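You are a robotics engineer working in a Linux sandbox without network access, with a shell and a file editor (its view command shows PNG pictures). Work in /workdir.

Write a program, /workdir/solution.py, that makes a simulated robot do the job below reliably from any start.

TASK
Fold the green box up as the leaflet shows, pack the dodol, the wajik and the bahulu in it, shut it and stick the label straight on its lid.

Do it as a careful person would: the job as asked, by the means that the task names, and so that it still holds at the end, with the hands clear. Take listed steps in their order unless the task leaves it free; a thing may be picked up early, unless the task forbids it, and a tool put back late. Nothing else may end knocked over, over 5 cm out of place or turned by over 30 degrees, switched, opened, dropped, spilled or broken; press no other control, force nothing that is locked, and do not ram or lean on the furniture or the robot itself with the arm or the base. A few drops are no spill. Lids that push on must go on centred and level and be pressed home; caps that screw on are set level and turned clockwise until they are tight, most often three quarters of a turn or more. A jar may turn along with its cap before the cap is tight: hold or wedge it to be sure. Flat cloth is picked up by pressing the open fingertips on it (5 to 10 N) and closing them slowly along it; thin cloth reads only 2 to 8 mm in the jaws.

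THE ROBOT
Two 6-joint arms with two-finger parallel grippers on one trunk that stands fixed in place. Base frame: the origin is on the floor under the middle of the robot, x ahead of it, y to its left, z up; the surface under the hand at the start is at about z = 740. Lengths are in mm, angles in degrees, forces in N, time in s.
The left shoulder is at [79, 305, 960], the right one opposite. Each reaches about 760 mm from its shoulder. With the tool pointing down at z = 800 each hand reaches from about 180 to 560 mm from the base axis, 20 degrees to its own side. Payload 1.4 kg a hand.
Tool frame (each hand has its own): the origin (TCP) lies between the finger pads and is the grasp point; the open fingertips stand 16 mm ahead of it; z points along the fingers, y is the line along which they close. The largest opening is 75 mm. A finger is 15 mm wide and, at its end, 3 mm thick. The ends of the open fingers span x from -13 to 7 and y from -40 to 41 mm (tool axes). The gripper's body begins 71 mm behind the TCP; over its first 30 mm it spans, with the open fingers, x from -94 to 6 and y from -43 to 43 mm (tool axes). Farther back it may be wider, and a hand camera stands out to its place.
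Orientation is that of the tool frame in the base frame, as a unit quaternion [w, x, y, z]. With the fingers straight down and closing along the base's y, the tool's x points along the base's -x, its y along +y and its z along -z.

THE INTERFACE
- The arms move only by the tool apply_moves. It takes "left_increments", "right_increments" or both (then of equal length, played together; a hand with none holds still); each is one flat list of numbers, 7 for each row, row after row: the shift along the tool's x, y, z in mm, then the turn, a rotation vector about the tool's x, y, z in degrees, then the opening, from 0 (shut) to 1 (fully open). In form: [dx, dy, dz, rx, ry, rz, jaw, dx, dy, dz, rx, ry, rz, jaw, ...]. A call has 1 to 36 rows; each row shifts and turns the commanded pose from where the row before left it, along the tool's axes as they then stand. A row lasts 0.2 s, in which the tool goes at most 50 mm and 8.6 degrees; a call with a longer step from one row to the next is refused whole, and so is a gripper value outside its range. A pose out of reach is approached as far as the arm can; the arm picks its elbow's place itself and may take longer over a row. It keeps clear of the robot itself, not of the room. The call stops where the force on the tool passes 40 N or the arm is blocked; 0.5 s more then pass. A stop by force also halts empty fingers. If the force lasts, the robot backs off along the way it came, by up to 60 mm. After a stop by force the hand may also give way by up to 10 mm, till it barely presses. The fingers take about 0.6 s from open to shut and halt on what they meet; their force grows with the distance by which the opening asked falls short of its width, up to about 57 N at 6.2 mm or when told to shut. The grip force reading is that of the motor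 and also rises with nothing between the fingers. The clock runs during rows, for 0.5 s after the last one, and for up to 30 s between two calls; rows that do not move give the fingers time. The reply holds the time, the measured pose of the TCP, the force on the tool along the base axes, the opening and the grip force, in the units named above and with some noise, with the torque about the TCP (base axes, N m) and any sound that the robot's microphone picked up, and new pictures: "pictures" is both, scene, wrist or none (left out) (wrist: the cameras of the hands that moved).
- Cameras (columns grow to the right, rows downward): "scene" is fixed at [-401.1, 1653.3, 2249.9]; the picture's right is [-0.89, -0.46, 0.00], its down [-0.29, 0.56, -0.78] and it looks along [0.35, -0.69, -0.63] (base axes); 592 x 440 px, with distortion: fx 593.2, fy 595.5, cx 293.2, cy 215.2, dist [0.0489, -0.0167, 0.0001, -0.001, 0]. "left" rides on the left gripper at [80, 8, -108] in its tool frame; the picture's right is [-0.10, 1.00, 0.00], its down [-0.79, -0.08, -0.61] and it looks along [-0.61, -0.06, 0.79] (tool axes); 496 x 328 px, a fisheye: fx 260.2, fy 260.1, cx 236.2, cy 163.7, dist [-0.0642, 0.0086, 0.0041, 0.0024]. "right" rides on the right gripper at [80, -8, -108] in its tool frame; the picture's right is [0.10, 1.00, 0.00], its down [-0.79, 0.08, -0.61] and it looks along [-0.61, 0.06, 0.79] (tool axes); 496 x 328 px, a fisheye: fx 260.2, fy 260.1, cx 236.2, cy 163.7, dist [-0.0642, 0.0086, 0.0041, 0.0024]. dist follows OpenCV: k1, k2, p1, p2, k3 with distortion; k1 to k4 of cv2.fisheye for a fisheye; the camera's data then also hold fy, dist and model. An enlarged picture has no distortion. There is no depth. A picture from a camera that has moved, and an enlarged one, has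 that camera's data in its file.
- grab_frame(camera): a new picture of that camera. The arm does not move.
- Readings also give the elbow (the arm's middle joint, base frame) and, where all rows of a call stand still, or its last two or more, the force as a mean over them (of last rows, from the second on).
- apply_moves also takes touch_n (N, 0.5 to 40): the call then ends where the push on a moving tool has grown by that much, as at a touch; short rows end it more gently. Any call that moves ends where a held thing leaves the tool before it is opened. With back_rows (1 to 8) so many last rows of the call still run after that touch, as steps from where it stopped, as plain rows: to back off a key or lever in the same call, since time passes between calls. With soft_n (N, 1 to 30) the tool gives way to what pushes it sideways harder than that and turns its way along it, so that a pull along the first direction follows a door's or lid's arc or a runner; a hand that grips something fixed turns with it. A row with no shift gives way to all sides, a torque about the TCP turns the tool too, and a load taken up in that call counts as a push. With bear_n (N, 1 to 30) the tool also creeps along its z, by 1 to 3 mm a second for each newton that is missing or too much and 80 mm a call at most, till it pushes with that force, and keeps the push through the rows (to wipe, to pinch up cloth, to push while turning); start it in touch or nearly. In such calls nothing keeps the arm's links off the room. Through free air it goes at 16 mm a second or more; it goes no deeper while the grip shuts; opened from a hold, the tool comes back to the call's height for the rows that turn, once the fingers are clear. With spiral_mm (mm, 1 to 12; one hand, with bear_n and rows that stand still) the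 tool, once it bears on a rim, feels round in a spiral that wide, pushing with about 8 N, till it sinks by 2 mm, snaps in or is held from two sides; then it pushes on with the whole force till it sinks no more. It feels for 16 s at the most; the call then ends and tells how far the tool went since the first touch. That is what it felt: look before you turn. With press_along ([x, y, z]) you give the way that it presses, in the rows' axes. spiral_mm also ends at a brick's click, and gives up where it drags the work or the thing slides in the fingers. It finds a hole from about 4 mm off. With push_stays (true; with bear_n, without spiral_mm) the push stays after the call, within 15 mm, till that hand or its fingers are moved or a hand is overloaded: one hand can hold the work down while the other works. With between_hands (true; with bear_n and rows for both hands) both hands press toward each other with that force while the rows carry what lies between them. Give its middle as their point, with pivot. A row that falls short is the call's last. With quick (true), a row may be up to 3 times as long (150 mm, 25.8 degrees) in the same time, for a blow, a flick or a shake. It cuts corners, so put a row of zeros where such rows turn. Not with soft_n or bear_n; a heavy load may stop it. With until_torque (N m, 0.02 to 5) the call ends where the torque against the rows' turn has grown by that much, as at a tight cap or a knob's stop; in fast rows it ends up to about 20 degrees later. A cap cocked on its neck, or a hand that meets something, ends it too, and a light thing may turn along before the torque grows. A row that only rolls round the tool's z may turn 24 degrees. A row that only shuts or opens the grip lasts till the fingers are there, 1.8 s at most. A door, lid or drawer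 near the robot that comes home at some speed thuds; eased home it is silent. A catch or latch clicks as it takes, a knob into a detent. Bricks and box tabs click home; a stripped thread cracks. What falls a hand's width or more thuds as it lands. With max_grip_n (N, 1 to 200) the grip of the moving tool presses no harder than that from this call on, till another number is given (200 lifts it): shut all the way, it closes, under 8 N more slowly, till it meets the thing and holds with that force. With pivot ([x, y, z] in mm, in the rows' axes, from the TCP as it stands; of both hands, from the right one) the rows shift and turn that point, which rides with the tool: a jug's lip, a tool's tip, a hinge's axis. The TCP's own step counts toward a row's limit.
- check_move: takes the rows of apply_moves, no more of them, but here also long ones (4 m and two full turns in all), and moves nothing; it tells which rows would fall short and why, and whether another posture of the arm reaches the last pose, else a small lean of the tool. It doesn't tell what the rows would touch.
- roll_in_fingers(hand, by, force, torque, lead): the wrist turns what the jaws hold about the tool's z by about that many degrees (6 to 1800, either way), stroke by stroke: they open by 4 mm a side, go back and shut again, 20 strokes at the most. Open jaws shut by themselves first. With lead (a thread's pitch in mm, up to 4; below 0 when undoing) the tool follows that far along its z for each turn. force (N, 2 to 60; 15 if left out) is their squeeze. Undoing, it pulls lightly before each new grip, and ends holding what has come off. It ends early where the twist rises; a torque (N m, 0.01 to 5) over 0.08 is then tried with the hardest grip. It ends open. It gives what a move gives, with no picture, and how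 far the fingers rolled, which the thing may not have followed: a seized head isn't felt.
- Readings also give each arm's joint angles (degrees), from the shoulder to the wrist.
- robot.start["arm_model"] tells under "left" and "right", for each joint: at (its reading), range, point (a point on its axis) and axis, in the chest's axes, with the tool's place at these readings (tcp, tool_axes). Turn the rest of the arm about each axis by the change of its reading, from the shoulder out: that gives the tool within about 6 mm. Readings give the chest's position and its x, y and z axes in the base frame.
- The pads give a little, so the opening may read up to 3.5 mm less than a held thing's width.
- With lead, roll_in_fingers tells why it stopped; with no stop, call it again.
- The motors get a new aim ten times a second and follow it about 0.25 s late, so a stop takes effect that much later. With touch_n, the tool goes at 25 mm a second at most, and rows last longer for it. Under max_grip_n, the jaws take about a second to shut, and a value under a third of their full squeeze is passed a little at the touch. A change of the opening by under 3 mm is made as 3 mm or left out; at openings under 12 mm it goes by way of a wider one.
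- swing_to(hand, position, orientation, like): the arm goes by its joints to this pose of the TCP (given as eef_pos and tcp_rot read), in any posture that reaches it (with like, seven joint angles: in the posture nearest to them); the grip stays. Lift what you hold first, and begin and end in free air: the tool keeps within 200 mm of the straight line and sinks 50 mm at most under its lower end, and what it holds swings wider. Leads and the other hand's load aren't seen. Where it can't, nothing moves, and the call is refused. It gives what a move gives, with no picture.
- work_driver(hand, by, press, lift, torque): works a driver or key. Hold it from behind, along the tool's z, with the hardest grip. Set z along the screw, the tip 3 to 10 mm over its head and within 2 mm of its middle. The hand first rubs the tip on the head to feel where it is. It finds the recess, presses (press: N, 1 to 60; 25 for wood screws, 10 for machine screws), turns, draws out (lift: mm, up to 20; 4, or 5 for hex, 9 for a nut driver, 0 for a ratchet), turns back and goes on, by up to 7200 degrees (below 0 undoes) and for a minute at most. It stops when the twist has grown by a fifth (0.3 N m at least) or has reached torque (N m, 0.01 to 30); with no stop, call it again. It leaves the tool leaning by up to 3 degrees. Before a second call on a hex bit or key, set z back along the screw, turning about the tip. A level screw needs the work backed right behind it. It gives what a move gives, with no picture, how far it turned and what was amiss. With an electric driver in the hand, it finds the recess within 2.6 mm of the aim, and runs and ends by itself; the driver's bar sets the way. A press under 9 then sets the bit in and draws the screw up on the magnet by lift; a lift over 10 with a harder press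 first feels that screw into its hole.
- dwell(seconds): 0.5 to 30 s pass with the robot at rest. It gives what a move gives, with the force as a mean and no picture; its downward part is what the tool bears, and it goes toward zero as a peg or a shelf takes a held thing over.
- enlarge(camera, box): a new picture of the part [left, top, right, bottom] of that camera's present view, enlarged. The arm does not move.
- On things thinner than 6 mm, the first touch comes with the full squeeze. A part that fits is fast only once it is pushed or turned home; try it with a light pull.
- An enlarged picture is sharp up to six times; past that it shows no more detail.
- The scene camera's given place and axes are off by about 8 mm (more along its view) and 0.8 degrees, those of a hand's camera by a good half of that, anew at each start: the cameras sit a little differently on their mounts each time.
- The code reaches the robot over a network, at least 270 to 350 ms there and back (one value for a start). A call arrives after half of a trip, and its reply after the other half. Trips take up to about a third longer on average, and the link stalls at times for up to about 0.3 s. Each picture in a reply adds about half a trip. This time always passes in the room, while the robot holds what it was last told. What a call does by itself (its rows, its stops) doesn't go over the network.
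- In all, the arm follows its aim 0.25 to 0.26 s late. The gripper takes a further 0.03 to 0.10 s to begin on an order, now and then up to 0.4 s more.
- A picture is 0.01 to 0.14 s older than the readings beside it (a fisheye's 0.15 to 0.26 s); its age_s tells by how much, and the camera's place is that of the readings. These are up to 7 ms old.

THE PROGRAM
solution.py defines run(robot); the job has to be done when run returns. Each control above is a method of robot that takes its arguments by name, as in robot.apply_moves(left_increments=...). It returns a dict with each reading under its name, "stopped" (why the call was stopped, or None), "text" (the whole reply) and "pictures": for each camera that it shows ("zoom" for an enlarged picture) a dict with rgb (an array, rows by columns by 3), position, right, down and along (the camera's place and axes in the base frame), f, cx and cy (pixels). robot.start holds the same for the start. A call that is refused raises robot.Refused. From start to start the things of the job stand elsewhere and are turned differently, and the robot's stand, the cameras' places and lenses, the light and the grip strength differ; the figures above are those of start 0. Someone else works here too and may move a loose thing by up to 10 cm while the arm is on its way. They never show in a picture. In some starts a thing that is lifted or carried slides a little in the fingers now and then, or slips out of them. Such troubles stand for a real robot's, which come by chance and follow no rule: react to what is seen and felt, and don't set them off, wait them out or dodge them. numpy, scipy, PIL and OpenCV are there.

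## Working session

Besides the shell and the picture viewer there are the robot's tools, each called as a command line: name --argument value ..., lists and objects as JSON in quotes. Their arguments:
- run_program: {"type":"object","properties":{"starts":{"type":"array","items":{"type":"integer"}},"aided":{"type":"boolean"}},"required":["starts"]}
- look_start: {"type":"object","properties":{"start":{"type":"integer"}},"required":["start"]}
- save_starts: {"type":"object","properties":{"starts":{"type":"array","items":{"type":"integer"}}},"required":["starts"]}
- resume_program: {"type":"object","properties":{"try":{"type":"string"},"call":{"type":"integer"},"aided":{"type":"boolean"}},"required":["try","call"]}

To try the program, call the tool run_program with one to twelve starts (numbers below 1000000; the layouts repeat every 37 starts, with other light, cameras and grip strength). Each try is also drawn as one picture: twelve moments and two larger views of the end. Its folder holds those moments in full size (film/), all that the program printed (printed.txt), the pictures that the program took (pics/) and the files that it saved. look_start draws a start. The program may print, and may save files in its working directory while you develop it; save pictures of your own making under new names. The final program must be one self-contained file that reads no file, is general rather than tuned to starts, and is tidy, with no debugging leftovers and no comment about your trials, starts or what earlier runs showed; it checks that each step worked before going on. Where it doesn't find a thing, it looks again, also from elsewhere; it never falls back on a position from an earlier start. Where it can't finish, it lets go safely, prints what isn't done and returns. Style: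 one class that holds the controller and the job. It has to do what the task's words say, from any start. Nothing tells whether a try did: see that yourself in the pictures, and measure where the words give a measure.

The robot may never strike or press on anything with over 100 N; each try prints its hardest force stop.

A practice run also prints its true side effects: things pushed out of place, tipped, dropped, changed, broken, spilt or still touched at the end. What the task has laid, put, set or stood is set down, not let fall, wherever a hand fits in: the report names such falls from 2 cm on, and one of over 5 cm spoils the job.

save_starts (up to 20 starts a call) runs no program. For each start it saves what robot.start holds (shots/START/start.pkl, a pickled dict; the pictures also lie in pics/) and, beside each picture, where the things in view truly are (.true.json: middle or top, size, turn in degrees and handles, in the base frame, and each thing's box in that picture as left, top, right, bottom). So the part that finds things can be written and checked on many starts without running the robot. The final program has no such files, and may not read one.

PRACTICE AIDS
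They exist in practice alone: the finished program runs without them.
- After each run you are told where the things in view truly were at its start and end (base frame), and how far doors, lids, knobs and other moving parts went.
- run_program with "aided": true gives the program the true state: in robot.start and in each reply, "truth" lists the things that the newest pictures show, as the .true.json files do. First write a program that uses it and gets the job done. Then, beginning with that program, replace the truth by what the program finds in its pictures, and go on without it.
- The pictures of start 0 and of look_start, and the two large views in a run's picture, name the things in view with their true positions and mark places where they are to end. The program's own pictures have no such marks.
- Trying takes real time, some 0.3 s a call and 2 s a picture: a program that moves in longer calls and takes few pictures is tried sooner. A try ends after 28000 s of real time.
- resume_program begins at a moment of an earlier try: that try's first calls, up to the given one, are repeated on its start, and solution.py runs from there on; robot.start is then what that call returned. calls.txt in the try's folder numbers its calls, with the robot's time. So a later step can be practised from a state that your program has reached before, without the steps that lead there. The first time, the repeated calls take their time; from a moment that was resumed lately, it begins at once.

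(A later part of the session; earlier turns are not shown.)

```bash
cd /workdir; cat src/20_vision.py
```

```text
    # ---------------------------------------------------------------- the box's shape

    def build_blank(self):
        """The panels, and points along their cut edges and creases."""
        table = dict(MIDDLE_PANELS)
        for h in HANDS:
            for name, (parent, crease, outline) in SIDE_PANELS.items():
                table[f"{h} {name}"] = (f"{h} {parent}" if parent in SIDE_PANELS else parent, -SIDE[h] * X, crease,
                                        (np.array(outline) * (-SIDE[h], 1))[::-SIDE[h]])
        floor = np.array([(-1, -1), (1, -1), (1, 1), (-1, 1)]) * (FLOOR_X, FLOOR_Y)
        self.panels = {"floor": SimpleNamespace(parent=None, outline=floor, line=["floor"])}
        for name, (parent, way, crease, outline) in table.items():
            self.panels[name] = SimpleNamespace(
                parent=parent, way=way, hinge=way * crease + Z * HALF_CARD, axis=np.cross(way, Z),
                outline=np.array(outline, float), line=self.panels[parent].line + [name])
        names = list(self.panels)
        lines = [("floor", "floor", (np.array(SLOT) * (sx, sy))[::sx * sy]) for sx in (1, -1) for sy in (1, -1)]
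        for name, panel in self.panels.items():
            hull = cv2.convexHull(panel.outline.astype(np.float32))[:, 0]
            panel.normals = unit(np.roll(hull, -1, 0) - hull) @ [[0, -1], [1, 0]]
            panel.limits = dot(panel.normals, hull)
            panel.length = norm(panel.outline[0] - panel.outline[-1])
            if panel.parent:
                lines += [(name, name, panel.outline[[-1, 0]]), (panel.parent, name, panel.outline[[0, -1]])]
            if panel.parent and name not in ("back", "lid"):
                lines.append((name, "floor", panel.outline))
        rows = []
        for name, crease, line in lines:
            points, ways = dotted(line, 5.0)
            for point, way in zip(points, ways):
                inside = [p for p in self.panels.values() if p.parent == name and crease == "floor"
                          and abs(point @ p.way[:2] - p.hinge @ p.way) < 2.5]
                if not inside or name == "floor":
                    rows.append((*point, way[1], -way[0], names.index(name), names.index(crease)))
        rows = np.array(rows)
        self.edges = SimpleNamespace(points=np.c_[rows[:, :2], np.full(len(rows), HALF_CARD)],
                                     normals=np.c_[rows[:, 2:4], np.zeros(len(rows))],
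                                     panel=rows[:, 4].astype(int), crease=rows[:, 5].astype(int))
        self.moved_by = np.array([[other in panel.line[1:] for other in names] for panel in self.panels.values()])

    def folded(self, angles=None):
        """Each panel's motion from the flat blank to its place at these crease angles."""
        angles = {**self.angles, **(angles or {})}
        poses = {"floor": np.eye(4)}
        for name, panel in list(self.panels.items())[1:]:
            poses[name] = poses[panel.parent] @ swing(panel.hinge, panel.axis, angles[name])
        return poses

    @property
    def box(self):
        return planar(*self.box_places[-1])

    def hidden(self, eye, points, poses, balls):
        """Which points (box frame) the box itself or an arm hides from the eye."""
        sights = points - eye
        length = norm(sights)
        out = np.zeros(len(points), bool)
        for panel, place in zip(self.panels.values(), poses):
            start, ways = carry(inv(place), eye), sights @ place[:3, :3]
            t = (HALF_CARD - start[2]) / np.where(abs(ways[:, 2]) < 1e-6, 1e-6, ways[:, 2])
            hits = start[:2] + ways[:, :2] * t[:, None]
            out |= (t > 0) & ((1 - t) * length > 1.5) & (hits @ panel.normals.T < panel.limits + 0.5).all(1)
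        centres, radii = balls[0] - eye, balls[1]
        far = norm(centres)
        along = (sights / length[:, None]) @ centres.T
        near = far ** 2 - along ** 2 < (radii + 1.5 + 0.02 * far) ** 2
        return out | (near & (along > 0) & (along < length[:, None] + radii) & (far > 40)).any(1)

    def edge_points(self, eye, angles):
        """The edges of the faces that are turned toward the eye, in the box frame."""
        poses = np.array(list(self.folded(angles).values()))
        e, own = self.edges, poses[self.edges.panel]
        middle = (own[:, :3, :3] @ e.points[..., None])[..., 0] + own[:, :3, 3]
        outward, up = (own[:, :3, :3] @ e.normals[..., None])[..., 0], own[:, :3, 2]
        facing = dot(unit(eye - middle), up)
        fold = np.array([{**self.angles, **angles}[name] for name in self.panels])[e.crease]
        side = np.sign(facing)
        mitre = np.clip(-side * np.tan(np.radians(fold) / 2), -2, 0.6)
        points = middle + HALF_CARD * (up * side[:, None] + outward * mitre[:, None])
        usable = (abs(facing) > 0.15) & ((e.crease == 0) | (fold > 25))
        return points, outward, up, usable, poses

    # ---------------------------------------------------------------- seeing the box

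    def shoot(self, h):
        """A new view of a hand's camera. The things that it shows are noted."""
        self.reply = {**self.reply, **self.robot.grab_frame(camera=h)}
        view = self.prepare(h, self.reply["pictures"][h])
        view.found = {} if self.arms[h].white is None else self.notice(view)
        return view

    def prepare(self, h, camera):
        """A picture with what the fitting needs: where the arms are in it, and the part that they leave free."""
        rgb = cv2.GaussianBlur(camera["rgb"].astype(np.float32), (0, 0), 0.6)
        view = SimpleNamespace(hand=h, camera=camera, rgb=rgb, green=rgb[..., 1] - rgb[..., 0], light=rgb.mean(2),
                               q=self.joints(h), free=np.ones(rgb.shape[:2], np.uint8))
        view.balls = carry(inv(self.eye(view)), np.vstack([self.true_balls(k, self.joints(k), self.width(k)) for k in HANDS]))
        for centre, radius, pixel in zip(view.balls, np.tile(self.radii, 2), project(camera, view.balls)):
            if norm(centre) > 40 and centre[2] > 0:
                size = camera["f"] * np.arcsin(min(0.99, (radius + 3) / norm(centre))) + 3
                cv2.circle(view.free, tuple(pixel.astype(int)), int(size), 0, -1)
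        return view

    def eye(self, view, learnt=None):
        """The true pose of the camera that took a view."""
        a = self.arms[view.hand]
        learnt = a.learnt if learnt is None else learnt
        return self.true_pose(a, view.q, learnt) @ a.mount @ motion(learnt[12:18])

    def find_edges(self, view, eye, angles, reach):
        """Looks across each visible edge of the model for the edge in the picture."""
        points, outward, up, usable, poses = self.edge_points(eye[:3, 3], angles)
        local = inv(eye)
        pixels = project(view.camera, carry(local, points))
        height, width = view.light.shape
        usable &= (abs(pixels - (width / 2, height / 2)) < (width / 2 - 4, height / 2 - 4)).all(1)
        usable &= unit(carry(local, points))[:, 2] > 0.55
        index = np.flatnonzero(usable)
        index = index[~self.hidden(eye[:3, 3], points[index], poses, (carry(eye, view.balls), np.tile(self.radii, 2)))]
        points, outward, pixels = points[index], outward[index], pixels[index]
        across = unit(project(view.camera, carry(local, points + np.cross(up[index], outward))) - pixels)[:, ::-1] * (1, -1)
        across *= np.sign(dot(project(view.camera, carry(local, points + outward)) - pixels, across))[:, None]
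        offsets = np.arange(-reach - 3.5, reach + 3.6, 0.5)
        line = pixels[:, None] + across[:, None] * offsets[:, None]
        green, light = sample(view.green, line), sample(view.light, line)
        inside, beyond = green[:, :-10], green[:, 10:]
        is_green = inside > 0.17 * light[:, :-10] + 3
        colour = (green[:, 3:-7] - green[:, 7:-3]) / np.maximum(inside, 8)
        shade = abs(light[:, 3:-7] - light[:, 7:-3]) / (light[:, :-10] + light[:, 10:] + 10) * 2
        on_green = (beyond > 0.17 * light[:, 10:] + 3) & (np.minimum(green[:, 7:-3], green[:, 8:-2]) > 0.15 * light[:, 7:-3])
        found, strength = peak(is_green * np.where(on_green, np.minimum(shade * 1.5, shade * 0.3 + 0.2), colour),
                               offsets[5:-5], reach)
        return SimpleNamespace(index=index, points=points, across=across, target=pixels + across * found[:, None],
                               off=found, strength=strength, poses=poses)

    def fit_box(self, view, eye, guess, spread, reaches):
        """Fits the camera's pose (box frame) and the creases to a view.

        spread: how far the box (shift, yaw) and the camera (turn, shift) may be off.
        """
        names, free = list(self.panels), self.unsure
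        columns = [names.index(name) for name in free]
        prior = np.r_[spread[0], spread[0], spread[1], [spread[2]] * 3, [spread[3]] * 3, list(free.values())] ** -2.0
        x, start = np.zeros(len(prior)), eye

        def state():
            return (inv(planar(*x[:3], 0)) @ start @ motion(x[3:9]),
                    {name: guess.get(name, self.angles[name]) + d for name, d in zip(free, x[9:])})

        for reach in reaches:
            eye, angles = state()
            e = self.find_edges(view, eye, angles, reach)
            good = e.strength > 0.14
            index, points, across, off = e.index[good], e.points[good], e.across[good], e.off[good]
            local = carry(inv(eye), points)
            slope = np.stack([dot(project(view.camera, local + d * 0.1) - project(view.camera, local), across) * 10
                              for d in np.eye(3)], -1)
            in_box = slope @ eye[:3, :3].T
            parts = [in_box[:, :2], np.radians(np.cross(points, in_box)[:, 2:]),
                     -np.radians(np.cross(local, slope)), -slope]
            for name, column in zip(free, columns):
                panel, place = self.panels[name], e.poses[column]
                parts.append((np.radians(np.cross(points - carry(place, panel.hinge), in_box) @ (place[:3, :3] @ panel.axis))
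                              * self.moved_by[self.edges.panel[index], column])[:, None])
            jacobian, change = np.hstack(parts), np.zeros(len(x))
            trust = np.clip(e.strength[good] / 0.5, 0.25, 1) ** 2 * np.where(self.edges.crease[index] > 0, 0.3, 1)
            for scale in (reach, reach / 2, reach / 3, reach / 4, reach / 4):
                weight = trust / (1 + ((off - jacobian @ change) / scale) ** 2) ** 2 / max(1, reach / 2) ** 2
                normal, pull = jacobian.T @ (jacobian * weight[:, None]), jacobian.T @ (weight * off)
                change = np.linalg.solve(normal + np.diag(prior), pull - prior * x)
            x = x + change
        eye, angles = state()
        normal, pull = normal[3:, 3:], pull[3:] - normal[3:] @ change
        creases = np.linalg.inv(normal[6:, 6:] + np.diag(prior[9:]))
        hit = np.zeros(len(e.index), bool)
        hit[good] = abs(off - jacobian @ change) < 1.3
        doubt = np.diag(np.linalg.inv(jacobian.T @ (jacobian * weight[:, None]) + np.diag(prior))) ** 0.5
        return SimpleNamespace(
            eye=eye, angles=angles, moved=x[:3], doubt=dict(zip(free, doubt[9:])), place_doubt=doubt[:3],
            hits=hit.sum(), share=hit.mean() if len(hit) else 0.0, score=hit.sum() - 0.7 * (~hit).sum(), edges=e, hit=hit,
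            seen={name: hit[(self.edges.panel[e.index] == k) & (self.edges.crease[e.index] == 0)] for k, name in enumerate(names)},
            normal=normal[:6, :6] - normal[:6, 6:] @ creases @ normal[6:, :6],
            pull=pull[:6] - normal[:6, 6:] @ creases @ (pull[6:] - prior[9:] * x[9:]))

    def scan(self, view, fit, name):
        """Tries a crease at all its angles, and fits the box anew with the best one."""
        def score(angle):
            e = self.find_edges(view, fit.eye, {**fit.angles, name: angle}, 3)
            return (1.7 * (e.strength > 0.14) * np.exp(-(e.off / 2.2) ** 2) - 0.7).sum()

        best = max(range(-3 if name == "lid" else -45, 115, 3), key=score)
        new = self.fit_box(view, fit.eye, {**fit.angles, name: best}, (3, 1, 0.5, 2), (4, 3, 2, 2))
        return new if new.score > fit.score + 8 and new.seen[name].sum() > max(9, 0.6 * len(new.seen[name])) else fit

    # ---------------------------------------------------------------- learning the arms

    def fit_mount(self, view):
        """Finds how the camera sits on the open hand, from the fingers' outline."""
        h = view.hand
        a = self.arms[h]
        points, ways = (np.vstack(v) * (1, SIDE[h], 1) for v in zip(*(dotted(np.array(line, float), 2.5)
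                                                                     for line in GRIPPER_OUTLINE)))
        image = view.rgb[..., 1]
        dark = np.median(image[-38:-13, 170:330])
        x, prior = np.zeros(6), ARM_SPREAD[12:18] ** -2.0

        def pixels(x, ahead=0.0):
            return project(view.camera, carry(inv(a.mount @ motion(x)), points + ways * ahead))

        for reach in (24, 18, 12, 8, 4, 2, 2):
            here = pixels(x)
            across = unit(pixels(x, 0.2) - here)[:, ::-1] * (SIDE[h], -SIDE[h])
            offsets = np.arange(-reach - 4, reach + 4.1, 0.5)
            line = sample(image, here[:, None] + across[:, None] * offsets[:, None])
            off, strength = peak((line[:, 8:-4] - line[:, 4:-8]) * (line[:, :-12] < dark * 1.6)
                                 * (line[:, 12:] > 1.35 * line[:, :-12]), offsets[6:-6], reach)
            jacobian = np.stack([dot(pixels(x + d * 0.01) - here, across) * 100 for d in np.eye(6)], -1)
            change = np.zeros(6)
            for scale in (reach, reach / 2, reach / 4, reach / 4):
                weight = (strength > 12) / (1 + ((off - jacobian @ change) / scale) ** 2) ** 2 / max(1, reach / 2) ** 2
                normal = jacobian.T @ (jacobian * weight[:, None]) + np.diag(prior)
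                change = np.linalg.solve(normal, jacobian.T @ (weight * off) - prior * x)
            x = x + change
        if (weight > 0.5).mean() < 0.55:
            return False
        a.mean[12:18] = a.learnt[12:18] = x
        a.weight[12:18, 12:18] = np.linalg.inv(np.linalg.inv(normal) + np.diag([0.05] * 3 + [0.3] * 3) ** 2)
        return True

    def look_errors(self, looks):
        """How far the model is off at some looks of one hand, its slopes, and the unknowns that these belong to."""
        h, size = looks[0].hand, len(ARM_MEAN)
        many = SimpleNamespace(hand=h, **{k: np.array([getattr(look, k) for look in looks])
                                          for k in ("q", "eye", "place")})
        places = np.array(self.box_places)[many.place]

        def error(d):
            return six(inv(planar(*(places + d[size:]).T) @ many.eye) @ self.eye(many, self.arms[h].learnt + d[:size]))

        off = error(np.zeros(size + 3))
        slopes = np.stack([(error(d * 0.01) - off) * 100 for d in np.eye(size + 3)], -1)
        return off, slopes, [np.r_[np.arange(size) + HANDS.index(h) * size, 2 * size + 3 * k + np.arange(3)]
                             for k in many.place]

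    def remember(self, view, fit):
        """Keeps what a fit tells about the camera's pose over the box, and learns from it."""
        soften = np.linalg.inv(np.eye(6) + fit.normal * LOOK_NOISE ** 2)
        look = SimpleNamespace(hand=view.hand, q=view.q, eye=fit.eye, place=len(self.box_places) - 1,
                               normal=soften @ fit.normal, pull=soften @ fit.pull)
        if self.looks and not self.touched:
            off, slope, index = (v[0] for v in self.look_errors([look]))
            noise = np.linalg.inv(look.normal + 1e-4 * np.eye(6))
            off = off - noise @ look.pull
            self.touched = off @ np.linalg.solve(slope @ self.doubt[np.ix_(index, index)] @ slope.T + noise, off) > 60
        if self.touched:
            place = self.eye(view) @ inv(fit.eye)
            self.box_places.append(np.r_[place[:2, 3], heading(place)])
            look.place, self.touched = look.place + 1, False
        self.looks.append(look)
        self.adjust()

    def adjust(self, rounds=2):
        """Finds the arms' errors and the box's places that agree best with all the looks."""
        size = len(ARM_MEAN)
        for _ in range(rounds):
            normal = np.diag(np.r_[np.zeros(2 * size), np.full(3 * len(self.box_places), 1e-3)])
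            pull = np.zeros(len(normal))
            for i, (h, a) in enumerate(self.arms.items()):
                own = np.arange(size) + i * size
                normal[np.ix_(own, own)] += a.weight
                pull[own] -= a.weight @ (a.learnt - a.mean)
                looks = [look for look in self.looks if look.hand == h]
                for look, off, slope, index in zip(looks, *self.look_errors(looks)) if looks else ():
                    force = look.pull - look.normal @ off
                    look.misfit = force @ np.linalg.solve(look.normal + 1e-3 * np.eye(6), force)
                    trust = 1 / (1 + look.misfit / 40) if len(looks) > 4 else 1
                    normal[np.ix_(index, index)] += trust * slope.T @ look.normal @ slope
                    pull[index] += trust * slope.T @ force
            change = np.linalg.solve(normal, pull)
            for i, a in enumerate(self.arms.values()):
                a.learnt = a.learnt + change[i * size:(i + 1) * size]
            self.box_places = list(self.box_places + change[2 * size:].reshape(-1, 3))
        self.doubt = np.linalg.inv(normal)
        for a in self.arms.values():
            a.goal = self.true_pose(a, a.q, a.learnt)

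    def look(self, h, view=None, guesses=({},)):
        """Looks at the box and updates its place and its creases. Returns the fit if the box was seen."""
        view, fits = view or self.shoot(h), []
        known = sum(look.hand == h for look in self.looks) > 4
        fine, wide = (6, 4, 3, 2, 2), (20, 16, 12, 8, 5, 3, 2, 2)

        def starts():
            if known:
                yield self.box, guesses, (3, 1, 0.5, 2), fine if len(guesses) == 1 else wide[2:]
            if self.box_places:
                yield self.box, guesses, (15, 4, 0.7, 3) if known else (20, 5, 4, 20), wide
            for guess in guesses[:2]:
                for place in [] if any(fit.share > 0.6 for fit in fits) else self.spot_box(view, guess):
                    yield place, [guess], (20, 6, 0.7, 3) if known else (25, 6, 4, 20), wide

        for place, shapes, spread, reaches in starts():
            fits += [self.fit_box(view, inv(place) @ self.eye(view), guess, spread, reaches) for guess in shapes]
            if self.box_places and max(fit.share for fit in fits) > 0.7:
                break
        fit = max(fits, key=lambda fit: fit.score, default=None)
        for name, doubt in self.unsure.items() if fit and known else ():
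            if doubt > 2 and "top" not in name and fit.seen[name].sum() < 0.5 * len(fit.seen[name]) - 2:
                fit = self.scan(view, fit, name)
        if fit is None or fit.hits < 50 or fit.share < 0.45:
            return None
        for name, doubt in fit.doubt.items():
            self.angles[name], self.unsure[name] = fit.angles[name], min(self.unsure[name], max(1.5 * doubt, 1.0))
        self.remember(view, fit)
        return fit

    def vantages(self, h, target, far=(190, 290), count=500, tilt=32, high=0.27):
        """Free poses in which a hand's camera looks down on a point, and how far the arm has to go for each."""
        a = self.arms[h]
        turns = (spin(self.random.uniform(-tilt, tilt, (count, 3)) * (1, 1, 0), 1.0)
                 @ spin(Z, self.random.uniform(-180, 180, count)) @ spin(Y, 180))
        goals = placed(turns, target, carry(a.mount, unit((0, -high, 1)) * self.random.uniform(*far, (count, 1))))
        q, spare = self.motor_angles(h, goals)
        goals, q = goals[spare > 5], q[spare > 5]
        body = self.body(h, q, OPEN)
        good = np.minimum(self.room(body), self.gap(body[:, 1], self.box_slabs())) > 14
        good &= goals[:, 2, 3] > TABLE + 45
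        return goals[good], norm((q[good] - a.q) * (2, 2, 1.5, 1, 1, 0.7))

    def in_sight(self, h, goal, points, poses):
        """Which points (box frame) the camera of an open hand would see from a pose."""
        eye = inv(self.box) @ goal @ self.arms[h].mount
        local = carry(inv(eye), points)
        seen = (abs(project(self.robot.start["pictures"][h], local) - (248, 150)) < (230, 140)).all(1) & (local[:, 2] > 0)
        hand = self.hand_balls(h, inv(self.box) @ goal, OPEN), self.radii[:len(self.hand)]
        seen[seen] = ~self.hidden(eye[:3, 3], points[seen], poses, hand)
        return seen

    def insight(self, h, goal, names):
        """How well a hand's camera would see, from a pose, the worst of some creases and the box as a whole."""
        eye = inv(self.box) @ goal @ self.arms[h].mount
        points, outward, up, usable, poses = self.edge_points(eye[:3, 3], {})
        usable[usable] = self.in_sight(h, goal, points[usable], poses)
        ways = points - eye[:3, 3]
        across = unit(np.cross(np.cross(up, outward), ways)) / norm(ways)[:, None]
        seen = [usable.sum() / 130]
        for name in names:
            k, panel = list(self.panels).index(name), self.panels[name]
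            moves = np.cross(poses[k, :3, :3] @ panel.axis, points - carry(poses[k], panel.hinge))
            seen.append(norm(dot(moves, across) * usable * self.moved_by[self.edges.panel, k]) / 0.6)
        return min(*seen, 1.2)

    def inspect(self, h, after, disturbed=(), mishaps=()):
        """Finds out how the creases stand that a step should have brought to these angles."""
        after = {name: angle for name, angle in after.items() if name in self.panels}
        before = {name: self.angles[name] for name in after}
        guesses = [{name: before[name] + (after[name] - before[name]) * t for name in after} for t in (1, 0, 0.55, 1.25)]
        guesses[2:] = mishaps or guesses[2:]
        self.angles.update(after)
        self.unsure.update({name: max(self.unsure[name], 2.5) for name in self.unsure if abs(self.angles[name]) > 8})
        names = [name for name in after if "top" not in name]
        self.unsure.update({**dict.fromkeys(disturbed, 7.0), **dict.fromkeys(after, 3.0), **dict.fromkeys(names, 12.0)})
        middle = np.mean([carry(self.folded()[name], [*self.panels[name].outline.mean(0), 0]) for name in ["floor", *names]], 0)
        for attempt in range(9):
            hand = h if attempt % 3 < 2 else OTHER[h]
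            if attempt or self.insight(hand, self.arms[hand].goal, names) < 0.7:
                goals, far = self.vantages(hand, carry(self.box, middle), (190, 290) if attempt < 2 else (250, 380))
                near = np.argsort(far + (far < 35 * bool(attempt)) * 500)[:30]
                if not len(near):
                    continue
                best = max(near, key=lambda k: self.insight(hand, goals[k], names) - far[k] / 400 + self.random.uniform(0, 0.1))
                with suppress(Snag):
                    self.reach(hand, goals[best], OPEN)
            fit = self.look(hand, guesses=guesses if after else ({},))
            if fit and all(fit.doubt[name] < 4 + 5 * ("inner" in name) and fit.seen[name].sum() >= 0.4 * len(fit.seen[name]) for name in names):
                return True
            self.unsure.update(dict.fromkeys(names, 12.0))
        return False

    def calibrate(self, h, count):
        """Looks at the flat blank from postures that differ widely. Returns the views."""
        a, n, views = self.arms[h], 3000, []
        tips = np.c_[self.random.uniform(220, 470, n), self.box[1, 3] + self.random.uniform(-240, 240, n),
                     TABLE + self.random.uniform(95, 190, n)]
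        goals = pose(spin(np.c_[self.random.uniform(-42, 42, (n, 2)), np.zeros(n)], 1.0)
                     @ spin(Z, self.random.uniform(-180, 180, n)) @ spin(Y, 180.0), tips)
        q, spare = self.motor_angles(h, goals)
        goals, q = goals[spare > 8], q[spare > 8]
        local = carry(inv(goals @ a.mount) @ self.box, self.edges.points[::6])
        pixels = project(self.robot.start["pictures"][h], local)
        good = (((pixels > 10) & (pixels < (485, 230))).all(-1) & (local[..., 2] > 0)).mean(-1) > 0.55
        body = self.body(h, q[good], OPEN)
        good[good] = np.minimum(self.room(body), self.apart(body, self.stance(OTHER[h]))) > 25
        goals, q = goals[good], q[good] * (2, 2, 1.5, 1, 1, 0.5)
        chosen = [norm(q - q.mean(0)).argmax()]
        while len(chosen) < min(count, len(q)):
            chosen.append(norm(q[:, None] - q[chosen]).min(1).argmax())
        while chosen:
            nearest = min(chosen, key=lambda k: norm(q[k] - a.q * (2, 2, 1.5, 1, 1, 0.5)))
            chosen.remove(nearest)
            with suppress(Snag):
                self.travel(h, goals[nearest], OPEN)
                views.append(self.shoot(h))
                self.look(h, views[-1])
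        return views

    def spot_box(self, view, angles):
        """Poses at which the box, as it is folded, covers the green of a view."""
        red, green, blue = np.moveaxis(view.rgb, -1, 0)
        evidence = np.where((green > 1.25 * red + 4) & (green > 1.08 * blue + 3), 1.0, -1.0) * view.free
        grid = np.stack(choices(np.arange(-225, 230, 25.0), np.arange(-105, 280, 25.0), [HALF_CARD]), -1)
        points = np.vstack([carry(fold, grid[(grid[:, :2] @ panel.normals.T < panel.limits).all(1)])
                            for panel, fold in zip(self.panels.values(), self.folded(angles).values())])
        known = len(self.looks) > 8
        middle, spread = (self.box_places[-1], np.array([130, 130, 35])) if known else ((380, 0, 0), np.array([250, 330, 180]))
        places = middle + spread * self.random.uniform(-1, 1, (3000 if known else 9000, 3))
        for size in (24, 16, 10, 6, 4):
            local = carry(inv(self.eye(view)) @ planar(*places.T), points)
            pixels = project(view.camera, local).astype(np.float32)
            scores = (cv2.remap(evidence, pixels[..., 0], pixels[..., 1], cv2.INTER_NEAREST) * (local[..., 2] > 0)).sum(1)
            best = []
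            while len(best) < 4 and scores.max() > 15:
                best.append(places[scores.argmax()])
                scores[norm(wrap((places - best[-1]) * (0.25, 0.25, 1))) < 18] = 0
            if not best:
                return []
            places = np.vstack([best, np.repeat(best, 250, 0) + self.random.normal(0, size, (250 * len(best), 3)) * (1, 1, 0.4)])
        return [planar(*place) for place in best]
```

```bash
cd /workdir; cat > /tmp/e1.py <<'EOF'
from ed import edit
edit('50_pack.py', (('    def shut_step(self, tilt):', '    def press_step('), '''    def shut_step(self, askew, bent):
        """The front finger pushes the tuck down till the jaws hold tuck and lid as a wedge. The hand swings the wedge over
        till the tuck's end is behind the front wall and lets the tuck go, and the rear finger pushes the lid home."""
        spot, flip, lean = choices((0, 24, -24, 48, -48), (1, -1), (0, 14, -14, 28, -28))
        x, costs = X * flip[:, None], abs(lean) / 4 + abs(spot) / 8
        upright, half = aimed(-Z * cos(lean[:, None]) + x * sin(lean[:, None]), x), 90 - bent / 2
        start, rest, corner = self.angles["lid"], self.angles["tuck"], self.panels["tuck"].hinge * Y
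        first, heel = np.clip(start, 24, 46), 40 * cos(half - askew) / cos(half + askew)

        def at(angles, tilt, point, finger, jaw, force, **more):
            tip = np.c_[-6.3 * np.sign(lean), finger * np.sign(upright[:, 1, 1]) * jaw / 2, 0 * lean]
            return to(placed(spin(X, tilt) @ upright, point + X * spot[:, None], tip), jaw=jaw, at=tip, force=force, angles=angles, **more)

        def on_tuck(lid, tuck, clear=0, up=0, **more):
            angles, tilt = {"lid": lid, "tuck": tuck}, max(lid, first) - half - askew
            frames = self.folded(angles)
            point, normal = carry(frames["tuck"], corner + 40 * Y), frames["lid"][:3, 2]
            jaw = (carry(frames["lid"], corner) - point) @ normal / (spin(X, tilt) @ Y @ normal) + clear + (bent - tuck) / 4
            push = normal * self.moment("lid", lid) / 90 - Z * 1.2 if tuck == bent else -Z * self.moment("tuck", tuck) / 50
            return at(angles, tilt, point + up * Z, -1, min(jaw, OPEN), push, **more)

        def on_lid(lid, back, tilt=0, jaw=OPEN, up=0, press=0.8, **more):
            point = carry(self.folded({"lid": lid})["lid"], corner - back * Y)
            return at({"lid": lid, "tuck": 90 + (90 - lid) * 0.7}, tilt, point + up * Z, 1, jaw, -Z * press, **more)

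        above = on_tuck(start, rest, OPEN, 55)
        step = self.step(
            "shut the lid", self.shut, costs, ("lid", "tuck"), above=[above], near=[on_tuck(start, rest, OPEN, 12)],
            over=[on_tuck(start + (first - start) * t, rest + (bent - rest) * t, 2 + 20 * (1 - t) ** 2, rows=2) for t in (0, 0.25, 0.5, 0.75, 1)],
            down=[on_tuck(lid, bent, rows=2) for lid in (first, 32, 40, 47, 54, 60, 66) if lid >= first],
            home=[on_lid(67, heel, 13, 56, rows=3), on_lid(69, heel - 4, rows=3), on_lid(80, 28, rows=3), on_lid(90, 16, press=3.5, rows=4), to(rows=2)],
            press=[on_lid(90, 16, press=LID_PRESS, rows=4)], leave=[on_lid(90, 16, press=0, rows=4), on_lid(90, 16, up=70, press=0)],
            away=[dict(above, angles={"lid": 45})])
        step.after, step.disturbs, tuck = {"lid": 90}, ["tuck"], self.set_by(rest, bent, 6)
        step.mishaps = [{"lid": lid, "tuck": tuck if lid < 60 else 90 + (90 - lid) * 0.7} for lid in (15, 30, 46, 66, 78)]
        return step

    def shut(self, job):
        h = job.hand
        self.begin(job)
        for phase in ("near", "over", "down", "home"):
            self.play(job, phase, max_grip_n=200)
            if phase in ("near", "over"):
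                self.settle(h)
        self.clicks = 0
        if self.where(h)[2, 3] < self.arms[h].goal[2, 3] + 7:
            self.angles["tuck"] = 90
            self.play(job, "press")
            self.wait(2 if self.clicks else FLAP_TIME)
        self.play(job, "leave")
        self.play(job, "away")

'''),
('''            steps = [(abs(yaw) / 10, self.squeeze_step(side + " wing", "tuck", yaw, 151))''', '''            steps = [(abs(yaw) / 10, self.squeeze_step(side + " wing", "tuck", yaw, 152))'''),
('''self.squeeze_step("tuck", side + " wing", yaw, 153))
                              for side in HANDS if a["tuck"] < 70 for yaw in (0, 15, -15)]''', '''self.squeeze_step("tuck", side + " wing", yaw, TUCK_PEAK))
                              for side in HANDS if a["tuck"] < 52 for yaw in (0, 15, -15)]'''),
('''            steps, lay = [(0, self.shut_step(tilt)) for tilt in (0, -5)], self.lay_step(self.peels())''',
'''            bent, lay = self.random.uniform(120, 120 + min(a["lid"], 40) / 2), self.lay_step(self.peels())
            steps = [(abs(askew - 6), self.shut_step(askew, bent)) for askew in (6, 12, 0)]'''))
edit('01_const.py', ('FLAP_TIME, WALL_TIME = 14, 18', 'FLAP_TIME, WALL_TIME, TUCK_PEAK, LID_PRESS = 14, 18, 112, 22.0'))
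EOF
PYTHONPATH=. python3 /tmp/e1.py; grep -n "178\|density\|mass" sim/sim.py | head -20; grep -n "def squeeze_step" -A32 src/50_pack.py | grep -n "leave\|angles = "
```

```text
20:        def geom(body, name, V, rgb, mu=.5, mass=None, ct=(1, 1), extra=''):
28:            return f'<geom name="{name}#{k}" {shape} friction="{mu} .005 .0001" mass="{mass if mass is not None else H.volume * 1e-9 * CARD_DENSITY}" contype="{ct[0]}" conaffinity="{ct[1]}" {extra}/>'
42:                X_ += f'<body name="{h}{i}" gravcomp="1"><inertial pos="{S(a.points[min(i + 1, 5)] / 1e3)}" mass="{(.3, .6, .6, .3, .2, .5)[i]}" diaginertia=".002 .002 .002"/><joint name="{h}{i}" pos="{S(a.points[i] / 1e3)}" axis="{S(a.axes[i])}" damping="{(6, 6, 5, .7, .7, .6)[i]}" armature="{(.03, .03, .03, .005, .005, .005)[i]}" frictionloss="{DEAD_BAND[i] / SOFTNESS[i] * R.uniform(.8, 1.25)}" solimpfriction=".99 .999 .001"/>'
45:            X_ += geom(h, h + ' palm', cube((-94, -43, -108), (6, 43, -86)), D, mass=.1, ct=c) + geom(h, h + ' motor', prism([(-44 + 28.5 * cos(k), 28.5 * sin(k)) for k in range(0, 360, 45)], -211, -108), D, mass=.1, ct=c)
46:            X_ += geom(h, h + ' camera', cube((74, 8 * SIDE[h] - 11, -147), (97, 8 * SIDE[h] + 11, -125)), None, mass=.02, ct=c) + geom(h, h + ' stalk', cube((-20, -4, -146), (80, 4, -138)), None, mass=.02, ct=c)
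60:                x += f'<joint name="{name}" pos="{S(p.hinge / 1e3)}" axis="{S(p.axis)}" range="{-2 if name == "lid" else LIMITS[0]} {178 if name == "tuck" else LIMITS[1]}" damping=".002" armature="2e-5" stiffness=".1" solreflimit=".004 1"/>'
77:        X_ += f'<body name="label" gravcomp="1" {PQ(L)}><freejoint/><inertial pos="0 0 0" mass=".002" diaginertia="1e-5 1e-5 1e-5"/>' + geom('label', 'label', cube((-30, -40, 0.1), (30, 40, .7)), (225, 220, 205), .8, .002, (0, 0)) + '</body>'
22:237-        angles = [a for a in (15, 30, 45, 60, 75, 90, 105, 120, 134) if rest + 6 < a < peak - 6]
26:241-            leave=[at(136, 0.7, radius=34, rows=3), at(112, 0.3, radius=36, rows=3), at(after, 0, radius=38, rows=2),
```

```bash
cd /workdir; cat > /tmp/e2.py <<'EOF'
from ed import edit
edit('50_pack.py',
('''            leave=[at(136, 0.7, radius=34, rows=3), at(112, 0.3, radius=36, rows=3), at(after, 0, radius=38, rows=2),
                   at(after - 6, 0, 8, radius=38), at(after - 6, 0, 8, 60)])''',
'''            leave=[at(after + (peak - after) * t, t, radius=38 - 6 * t, rows=3) for t in (0.72, 0.35, 0)]
            + [at(after - 6, 0, 8, radius=38), at(after - 6, 0, 8, 60)])'''),
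('''        x, costs = panel.axis * flip[:, None], abs(lean - leans[0]) / 5
''', '''        x, costs = panel.axis * flip[:, None], abs(lean - leans[0]) / 5 - spot * (panel.axis @ self.panels[handle].way) / 3 * (name == "tuck")
'''),
('''np.c_[6.3 * np.sign(lean), 0 * lean, 0 * lean]), abs(lean) / 4''', '''np.c_[-6.3 * np.sign(lean), 0 * lean, 0 * lean]), abs(lean) / 4'''),
('(SWEET[0], SWEET[0] + 9), grips)', '(SWEET[0], SWEET[0] + 7), grips)'),
(('    def spread_step(self, x):', '    def play_all('), '''    def spread_step(self, x):
        """Shut fingers go down between the sweets and open, to make room for one more in the middle."""
        y, flip, lean = choices((4, -4, -12), (1, -1), (0, 14, -14, 24, -24, 32, -32))
        goals = placed(spin(Z, 90 * flip) @ spin(Y, 180 + lean), np.c_[0 * y, y, 8 + 0 * y], np.c_[-6.3 * np.sign(lean), 0 * y, 0 * y])
        return self.step("make room", self.play_all, abs(lean) / 4 + abs(y - 4), tuple(SWEETS), above=[to(shift(x, -24, 80) @ goals, jaw=OPEN)],
                         near=[to(jaw=0, rows=3), to(shift(x, -4, 60) @ goals), to(shift(x, 0, 22) @ goals, step=25)],
                         down=[to(shift(x, 0, 0) @ goals, step=8)],
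                         spread=[to(shift(x * (ROOM - jaw) / ROOM, 0, 0) @ goals, jaw=jaw, rows=2) for jaw in (20, 32, 44, ROOM)],
                         leave=[to(jaw=40, rows=2), to(shift(0, -4, 60) @ goals), to(shift(0, -24, 80) @ goals)])

    def gather_step(self, side, edge):
        """One finger slides down a side wall and draws the sweet there inward, out of the way of the lid's wing."""
        flip, tilt, lean = choices((1, -1), (19, 26), (0, 14, -14, 24, -24))
        turns = spin(Y, -side * tilt) @ spin(Z, 90 * flip) @ spin(Y, 180 + lean)
        tip = np.c_[-6.3 * np.sign(lean), side * np.sign(turns[:, 0, 1]) * 30, 0 * lean]

        def at(x, z, y=-6, **more):
            return to(placed(turns, np.array([side * x, y, z]), tip), jaw=60, **more)

        start = min(edge + 2, 85.5)
        return self.step("gather the sweets", self.play_all, abs(lean) / 4 + tilt / 8, tuple(SWEETS) + tuple(self.side_wall(HANDS[side > 0])),
                         above=[at(70, 100, -24)], near=[at(78, 66), at(start, 30)],
                         draw=[at(start, 15, rows=3), at(76, 15, rows=4), to(rows=2)], leave=[at(78, 66), at(70, 100, -24)])

    def tidy(self):
        """One try at clearing the sides of the box for the wings. Tells whether they were clear already."""
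        self.view_inside()
        xs = np.concatenate([carry(spot, [(x, y, 0) for x in (-23, 23) for y in (-25, 25)])[:, 0] for spot in self.packed.values()])
        x = xs[abs(xs).argmax()]
        if abs(x) < 83 or self.failures.get("gather the sweets", 0) > 2:
            return True
        self.advance([(0, self.gather_step(int(np.sign(x)), abs(x)))])

'''),
('''        if 6 < room < 30 and''', '''        if 6 < room < 27.5 and'''))
edit('01_const.py', ('''# How far from the label's middle''', '''# How wide the fingers open between two sweets to make room for the third.
ROOM = 53.0
# How far from the label's middle'''))
edit('60_work.py', ('''            self.persist("the lid is not shut"''', '''            self.persist("the sweets are in the way of the lid", self.tidy, 8)
            self.persist("the lid is not shut"'''))
EOF
PYTHONPATH=. python3 /tmp/e2.py
python3 - <<'EOF'
import re
s=open('/workdir/sim/tr.py').read()
s=s.replace("    for h in HANDS: p.park(h)\n","    for h in HANDS: p.park(h)\n    r.m.jnt_range[r.m.joint('tuck').id][1] = np.radians(160)\n    for k in prog.SWEETS: b = r.m.body(k).id; r.m.body_inertia[b] *= .02 / r.m.body_mass[b]; r.m.body_mass[b] = .02\n",1)
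open('/workdir/sim/tr.py','w').write(s)
s=open('/workdir/sim/sim.py').read()
s=s.replace('178 if name == "tuck"','160 if name == "tuck"')
open('/workdir/sim/sim.py','w').write(s)
s=open('/workdir/ex/x2.py').read()
s=s.replace("    p.persist('shut', p.shut_lid, 20)","    p.persist('tidy', p.tidy, 8); report_things(p); p.persist('shut', p.shut_lid, 20)")
s=s.replace("(over|down|squeeze|leave|on|off|tuck|home)","(over|down|squeeze|leave|on|off|home|press|away)")
open('/workdir/ex/x2.py','w').write(s)
EOF
grep -n "HANDS\b.*=\|SIDE\b.*=" src/00_head.py; grep -n "def view_inside" -A22 src/25_things.py; ./mk.sh x2; cat sim/lg.sh; cd sim; (TAG=a timeout 500 python3 s1.py "dict(pre8,wing=91,tuck=62)" "(430,0,-100)" shut_lid 1 & TAG=b timeout 500 python3 s1.py "dict(pre8,wing=91,tuck=94)" "(430,0,-100)" shut_lid 1; wait)
```

```text
18:HANDS = ("left", "right")
20:SIDE = {"left": 1, "right": -1}
130:    def view_inside(self):
131-        """A view of the inside of the tray. The box's place is taken anew from it."""
132-        view = self.view_of("left", self.box @ shift(0, 0, 21), np.array([130, 76, 0]), (215, 290))
133-        if view and self.look("left", view):
134-            view.found = self.notice(view)
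135-        return view
136-
137-    def seek(self, name):
138-        """Looks at a sweet from close by. If it isn't there, looks in the box and all over the table."""
139-        spots = [(x, y) for y in (320, 120, 480, -100) for x in (self.table_edge + 130, self.table_edge + 340)]
140-        for attempt in range(24):
141-            if name in self.things and attempt % 3 < 2:
142-                place = self.things[name][1]
143-                view = self.view_of("left" if place[1, 3] > -60 else "right", place, SWEET, (210, 290))
144-            elif self.angles["left outer"] > 60 and attempt % 6 in (0, 2):
145-                view = self.view_inside()
146-            else:
147-                spots.append(spots.pop(0))
148-                view = self.view_of("left", planar(*spots[-1], 0), np.array([200, 200, 0]), (340, 430))
149-            if view and name in view.found and norm(self.eye(view)[:3, 3] - view.found[name][:3, 3]) < 380:
150-                return self.note(name, view.found[name], 300)
151-        raise Snag(f"the {name} can't be found")
152-
sed -E 's/ (fw|bw|l[fboiw][a-z]{0,2}|r[a-z]{1,3}|llw)=(88|89|90|87|86|91)\.[0-9]//g' /workdir/sim/out/run_start9_$1/out.txt | grep -v '  look' | cut -c1-210 | tail -${2:-24}
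b 49 {}
a 51 {}
```

```bash
cd /workdir/sim; bash lg.sh a 12; bash lg.sh b 12
```

```text
   SOUND heard click, click
=== slide by front by right t=95.6 cost -24 along [-5.3  0.  -8.5] box [431.2  -1.3 -99.8] to [ 331.8   -0.4 -147.8]
[46] pinch t=106.9 | r tip[-50.6 -54.8  37.4] err[-0.3 -0.7 -0.6] F[ 5.9 -5.3  5.8] w2.9 g40 B427,-7,742,-98,0 l=1.0 tf=62.7
[48] leave t=112.8 | r tip[-50.9 -55.1  93.8] err[-0.5 -1.   1.4] F[ 0.9  0.1 -3.4] w34.0 g0 B328,-11,741,-147,0 l=1.1 tf=62.7
   SOUND heard click, click
=== slide by front by right t=95.6 cost -29 along [  0.   0. -10.] box [431.2  -1.3 -99.9] to [ 331.8   -0.4 -147.9]
[46] pinch t=108.0 | r tip[ 43.6 -54.9  34.1] err[-1.3 -0.8 -0.6] F[ 6.  -5.1  5.2] w2.8 g40 B425,-8,742,-100,0 l=1.1 tf=94.8
[48] leave t=113.9 | r tip[ 44.2 -54.4  90. ] err[-0.8 -0.3  0.9] F[ 1.2  1.1 -3.1] w34.0 g0 B328,-14,741,-147,0 l=1.2 tf=94.8
```

```bash
cd /workdir/sim; (TAG=a timeout 500 python3 s1.py "dict(pre8,wing=91,tuck=62)" "(340,0,-145)" shut_lid 2 & TAG=b timeout 500 python3 s1.py "dict(pre8,wing=91,tuck=94)" "(340,0,-145)" shut_lid 2; wait);  bash lg.sh a 22; bash lg.sh b 22
```

```text
b 59 {'lid': (61, 60), 'tuck': (107, 99)}
b 74 {'front': (88, 85), 'lid': (58, 59)}
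a 61 {'lid': (61, 62), 'tuck': (51, 51)}
a 77 {'lid': (56, 56), 'tuck': (51, 51)}
   SOUND heard click, click
=== shut the lid by right t=98.7 cost -26 along [-2.4 -2.  -9.5] box [ 339.6   -0.1 -145.1] 
[48] near t=109.9 | r tip[-29.9  54.4 195.4] err[ 0.4 -3.2 -0.2] F[-11.2   0.2   4.2] w75.0 g0 B335,-11,741,-145,0 l=1.1 tf=62.7
[50] over t=113.7 | r tip[-30.8   1.4 128.8] err[-0.3 -9.9  3.1] F[-0.9 -0.6  5.8] w47.7 g1 B335,-11,742,-145,1 l=37.1 tf=97.8
[53] down t=119.4 | r tip[-32.4 -30.9  76.8] err[ -1.9 -11.9  -3.6] F[10.7  5.8  1.1] w47.6 g0 B340,-17,741,-146,0 l=75.7 tf=81.1
[54] home t=123.2 | r tip[-31.  -53.6  71.1] err[-0.4 17.6  3. ] F[6.1 5.  5.6] w75.1 g1 B339,-13,741,-144,0 l=86.1 tf=46.8
[55] press t=124.8 | r tip[-31.1 -52.6  67.7] err[-0.5 18.6 -0.5] F[ 1.2  2.9 24. ] w75.1 g1 B339,-14,741,-144,0 l=88.5 tf=21.4
[57] leave t=141.6 | r tip[-32.3 -68.3 139.7] err[-1.8  2.9  1.5] F[ 0.6  0.8 -3.4] w75.0 g0 B340,-16,741,-145,0 l=56.2 tf=50.7
[58] away t=144.8 | r tip[-30.5  58.4 238.9] err[-0.2  0.8  0.3] F[13.5 -2.3 -7. ] w75.0 g0 B341,-16,741,-145,0 l=56.1 tf=50.7
=== shut the lid by left t=147.5 cost -30 along [ 0.   4.9 -8.7] box [ 346.6   -5.1 -145.8] 
[65] near t=159.3 | l tip[-23.5 -41.4 132.4] err[0.8 0.4 0.7] F[-1.4 -1.3  5.1] w75.0 g0 B341,-16,741,-145,0 l=56.3 tf=50.8
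[67] over t=163.1 | l tip[-25.1 -11.4  99.6] err[-0.7 -5.8 -2.6] F[  2.8 -10.6   1.7] w41.2 g0 B355,-38,741,-150,0 l=67.3 tf=61.7
[70] down t=168.0 | l tip[-23.5 -20.7  74.2] err[ 0.9 -4.6 -4.5] F[-2.7  7.8 -2.3] w41.3 g1 B356,-41,741,-150,0 l=79.1 tf=61.3
[71] home t=172.0 | l tip[-26.7 -57.7  70.6] err[-2.3 14.   4.7] F[-1.   7.7  3.6] w75.0 g0 B357,-43,742,-150,0 l=87.2 tf=37.3
[72] press t=173.6 | l tip[ -34.2 -116.1   32.6] err[ -9.8 -44.3 -33.2] F[0.7 1.1 3.7] w75.0 g0 B357,-43,741,-150,0 l=68.0 tf=58.3
[74] leave t=190.4 | l tip[-27.5 -73.1 135.5] err[-3.2 -1.6 -0.3] F[ 0.7 -0.1 -3.9] w75.0 g0 B366,-58,741,-153,0 l=55.8 tf=50.7
[75] away t=192.0 | l tip[-24.3 -41.1 174.7] err[-0.1  0.6 -0. ] F[-3.6  8.9  1.1] w75.0 g0 B366,-58,741,-153,0 l=55.8 tf=50.7
   INSPECT True {'lid': (67, 56), 'tuck': (82, 51), 'place': array([20.6,  9.7,  0. ])}
   SOUND heard click, click
=== shut the lid by right t=98.8 cost -26 along [-2.4 -2.  -9.5] box [ 338.6   -1.  -145. ] 
[48] near t=109.9 | r tip[-29.6  48.  173.1] err[ 0.5 -3.2 -0.5] F[-0.4  0.1  4.1] w75.0 g0 B335,-11,742,-144,0 l=1.2 tf=94.8
[50] over t=113.7 | r tip[-30.3   6.5 125.1] err[-0.2 -4.  -0.2] F[-1.1  0.5  4.9] w49.7 g0 B335,-11,741,-144,0 l=27.9 tf=113.4
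[53] down t=119.4 | r tip[-30.5 -21.1  79.5] err[-0.4 -1.3 -0.5] F[11.2  7.8  1.4] w45.8 g2 B335,-11,741,-144,0 l=68.1 tf=117.1
[54] home t=123.2 | r tip[-29.4 -60.5  65.2] err[ 0.7 11.4 -2.5] F[9.2 5.6 3. ] w75.0 g0 B329,1,741,-141,0 l=92.0 tf=93.9
[55] press t=124.8 | r tip[-29.6 -59.5  64.2] err[ 0.5 12.5 -3.6] F[ 6.   4.4 22.1] w75.1 g1 B329,0,741,-141,0 l=92.7 tf=86.4
[57] leave t=141.6 | r tip[-31.9 -69.2 139.3] err[-1.8  2.8  1.6] F[ 0.6  0.8 -3.4] w75.0 g0 B330,-0,741,-141,0 fw=85.2 l=61.0 tf=99.1
[58] away t=144.6 | r tip[-30.5  51.9 217.8] err[-0.4  0.8  1.2] F[ 8.9 -1.8 -5. ] w75.0 g0 B330,-0,741,-141,0 fw=85.2 l=60.3 tf=98.9
=== shut the lid by left t=144.8 cost -30 along [ 0.   4.8 -8.8] box [ 335.7   11.1 -142.4] 
[63] near t=156.1 | l tip[-21.6 -15.3 109.1] err[ 1.2 -0.5  0.1] F[-1.6 -0.7  5.9] w75.0 g0 B330,-0,741,-141,0 fw=85.1 l=59.6 tf=96.9
[65] over t=159.9 | l tip[-23.5 -11.5 102.8] err[-0.6 -4.8 -2.3] F[  2.  -10.6   1. ] w42.1 g1 B333,-3,741,-143,0 fw=85.1 l=57.5 tf=106.3
[68] down t=164.8 | l tip[-22.5 -20.1  78.5] err[ 0.3 -2.8 -3. ] F[-2.3  8.3 -2.9] w42.1 g1 B335,-7,741,-143,0 fw=85.1 l=72.5 tf=103.6
[69] home t=168.8 | l tip[-24.8 -68.3  65.8] err[-2.   4.  -2.8] F[-1.1  9.1  0.1] w75.0 g0 B335,-7,741,-143,0 fw=84.9 l=91.2 tf=93.9
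[70] press t=170.4 | l tip[-26.2 -71.6  63.3] err[-3.4  0.7 -5.2] F[-0.9  6.9 17.9] w75.0 g0 B335,-7,741,-143,0 fw=84.6 l=92.8 tf=88.5
[72] leave t=187.2 | l tip[-24.1 -73.1 138.4] err[-1.3 -0.6 -0.1] F[ 0.7  0.3 -4.2] w75.0 g0 B336,-8,741,-143,0 fw=84.3 liw=92.6 l=59.5 riw=92.6 tf=94.4
[73] away t=189.0 | l tip[-22.7 -14.2 152. ] err[ 0.2  0.7 -0. ] F[-2.4  9.2  0.1] w75.0 g0 B336,-8,741,-143,0 fw=84.6 l=59.4 tf=94.4
```

```bash
cd /workdir; cat > /tmp/e3.py <<'EOF'
from ed import edit
edit('50_pack.py',
('''40 * cos(half - askew) / cos(half + askew)''', '''42 * cos(half - askew) / cos(half + askew)'''),
(('        def on_tuck(lid, tuck, clear=0', '        def on_lid('), '''        def on_tuck(lid, tuck, clear=0, up=0, **more):
            angles, tilt = {"lid": lid, "tuck": tuck}, max(lid, first) - half - askew
            frames = self.folded(angles)
            point, normal = carry(frames["tuck"], corner + (42 + (bent - tuck) / 12) * Y), frames["lid"][:3, 2]
            jaw = (carry(frames["lid"], corner) - point) @ normal / (spin(X, tilt) @ Y @ normal) + clear
            push = unit(carry(frames["lid"], self.panels["lid"].hinge) - point) * self.moment("tuck", tuck) / 42
            if lid >= first and tuck == bent:
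                push = normal * self.moment("lid", lid) / 90 - Z * 1.2
            return at(angles, tilt, point + up * Z, -1, min(jaw, OPEN), push, **more)

'''),
('''            over=[on_tuck(start + (first - start) * t, rest + (bent - rest) * t, 2 + 20 * (1 - t) ** 2, rows=2) for t in (0, 0.25, 0.5, 0.75, 1)],
            down=[on_tuck(lid, bent, rows=2) for lid in (first, 32, 40, 47, 54, 60, 66) if lid >= first],''',
'''            over=[on_tuck(start + 3 * t, rest + (bent - rest) * t, 10 - 8 * t, rows=2) for t in (0, 0.25, 0.5, 0.75, 1)],
            down=[on_tuck(lid, bent, rows=2) for lid in (16, 24, 32, 40, 47, 54, 60, 66) if lid >= min(start + 4, 60)],'''))
EOF
PYTHONPATH=. python3 /tmp/e3.py; ./mk.sh x2; cd sim; (TAG=a timeout 500 python3 s1.py "dict(pre8,wing=91,tuck=62)" "(340,0,-145)" shut_lid 1 & TAG=b timeout 500 python3 s1.py "dict(pre8,wing=91,tuck=76)" "(340,0,-145)" shut_lid 1; wait);  bash lg.sh a 8; bash lg.sh b 8
```

```text
b 58 {'front': (88, 85), 'lid': (77, 76), 'tuck': (90, 97)}
a 61 {'lid': (56, 56), 'tuck': (50, 50)}
[48] near t=109.9 | r tip[-29.8  48.2 198.4] err[ 0.6 -3.3 -0.4] F[-11.5   0.1   4.4] w75.0 g0 B335,-11,741,-144,0 l=1.1 tf=62.7
[50] over t=113.7 | r tip[-29.9  36.3 143.3] err[ 0.5  2.  -1.5] F[-0.8 -0.7  6. ] w42.1 g1 B337,-13,760,-144,20 l=40.6 tf=97.7
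[53] down t=119.8 | r tip[-32.5 -30.2  76.1] err[ -2.  -12.2  -2.8] F[10.5  5.5  1.4] w47.7 g0 B341,-17,741,-146,0 l=76.2 tf=80.3
[54] home t=123.6 | r tip[-31.1 -53.7  71.1] err[-0.5 17.6  3. ] F[6.5 5.1 5.5] w75.1 g1 B340,-14,741,-145,0 l=86.2 tf=46.0
[55] press t=125.2 | r tip[-31.2 -52.6  67.6] err[-0.6 18.7 -0.5] F[ 1.   2.8 24. ] w75.1 g1 B340,-14,741,-145,0 l=88.6 tf=20.3
[57] leave t=142.0 | r tip[-32.3 -68.5 139.7] err[-1.7  2.8  1.6] F[ 0.7  0.8 -3.4] w75.0 g0 B341,-16,741,-145,0 l=56.1 tf=50.0
[58] away t=145.2 | r tip[-30.6  52.3 242.2] err[-0.3  0.7  0.4] F[13.5 -2.1 -7.1] w75.0 g0 B341,-16,741,-145,0 l=56.1 tf=50.0
   INSPECT True {'tuck': (107, 50)}
=== shut the lid by right t=98.7 cost -26 along [-2.4 -2.  -9.5] box [ 339.    -0.6 -145.1] 
[48] near t=109.9 | r tip[-29.7  44.8 188.7] err[ 0.6 -3.1 -0. ] F[-9.9 -0.1  3.9] w75.0 g0 B335,-11,742,-144,0 l=1.2 tf=76.8
[50] over t=113.7 | r tip[-30.   35.2 145. ] err[0.3 1.2 0.2] F[-0.8  0.2  6.1] w42.1 g1 B335,-11,742,-144,0 l=8.1 tf=119.0
[52] down t=118.8 | r tip[-30.1 -23.3  79. ] err[ 0.4 -5.1  0.2] F[11.2  6.6  1.9] w48.0 g3 B335,-11,741,-144,0 l=68.7 tf=112.4
[53] home t=122.6 | r tip[-30.2 -60.1  65.3] err[ 0.5 11.4 -2.7] F[8.9 5.6 3.4] w75.0 g0 B331,-2,741,-142,0 l=91.8 tf=87.3
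[54] press t=124.2 | r tip[-30.2 -59.2  64.1] err[ 0.4 12.3 -3.9] F[ 5.1  3.9 21.6] w75.1 g1 B331,-2,741,-142,0 fw=85.8 l=92.7 tf=86.4
[56] leave t=141.0 | r tip[-32.2 -69.4 139.7] err[-1.6  2.   1.6] F[ 0.8  0.6 -3.4] w75.0 g0 B332,-3,741,-142,0 fw=84.8 llw=92.3 l=77.6 rlw=92.2 tf=96.3
[57] away t=144.0 | r tip[-30.6  48.8 232.2] err[-0.3  0.8  0.5] F[12.5 -1.6 -5.9] w75.0 g0 B332,-3,741,-142,0 fw=84.7 l=76.1 tf=96.7
```

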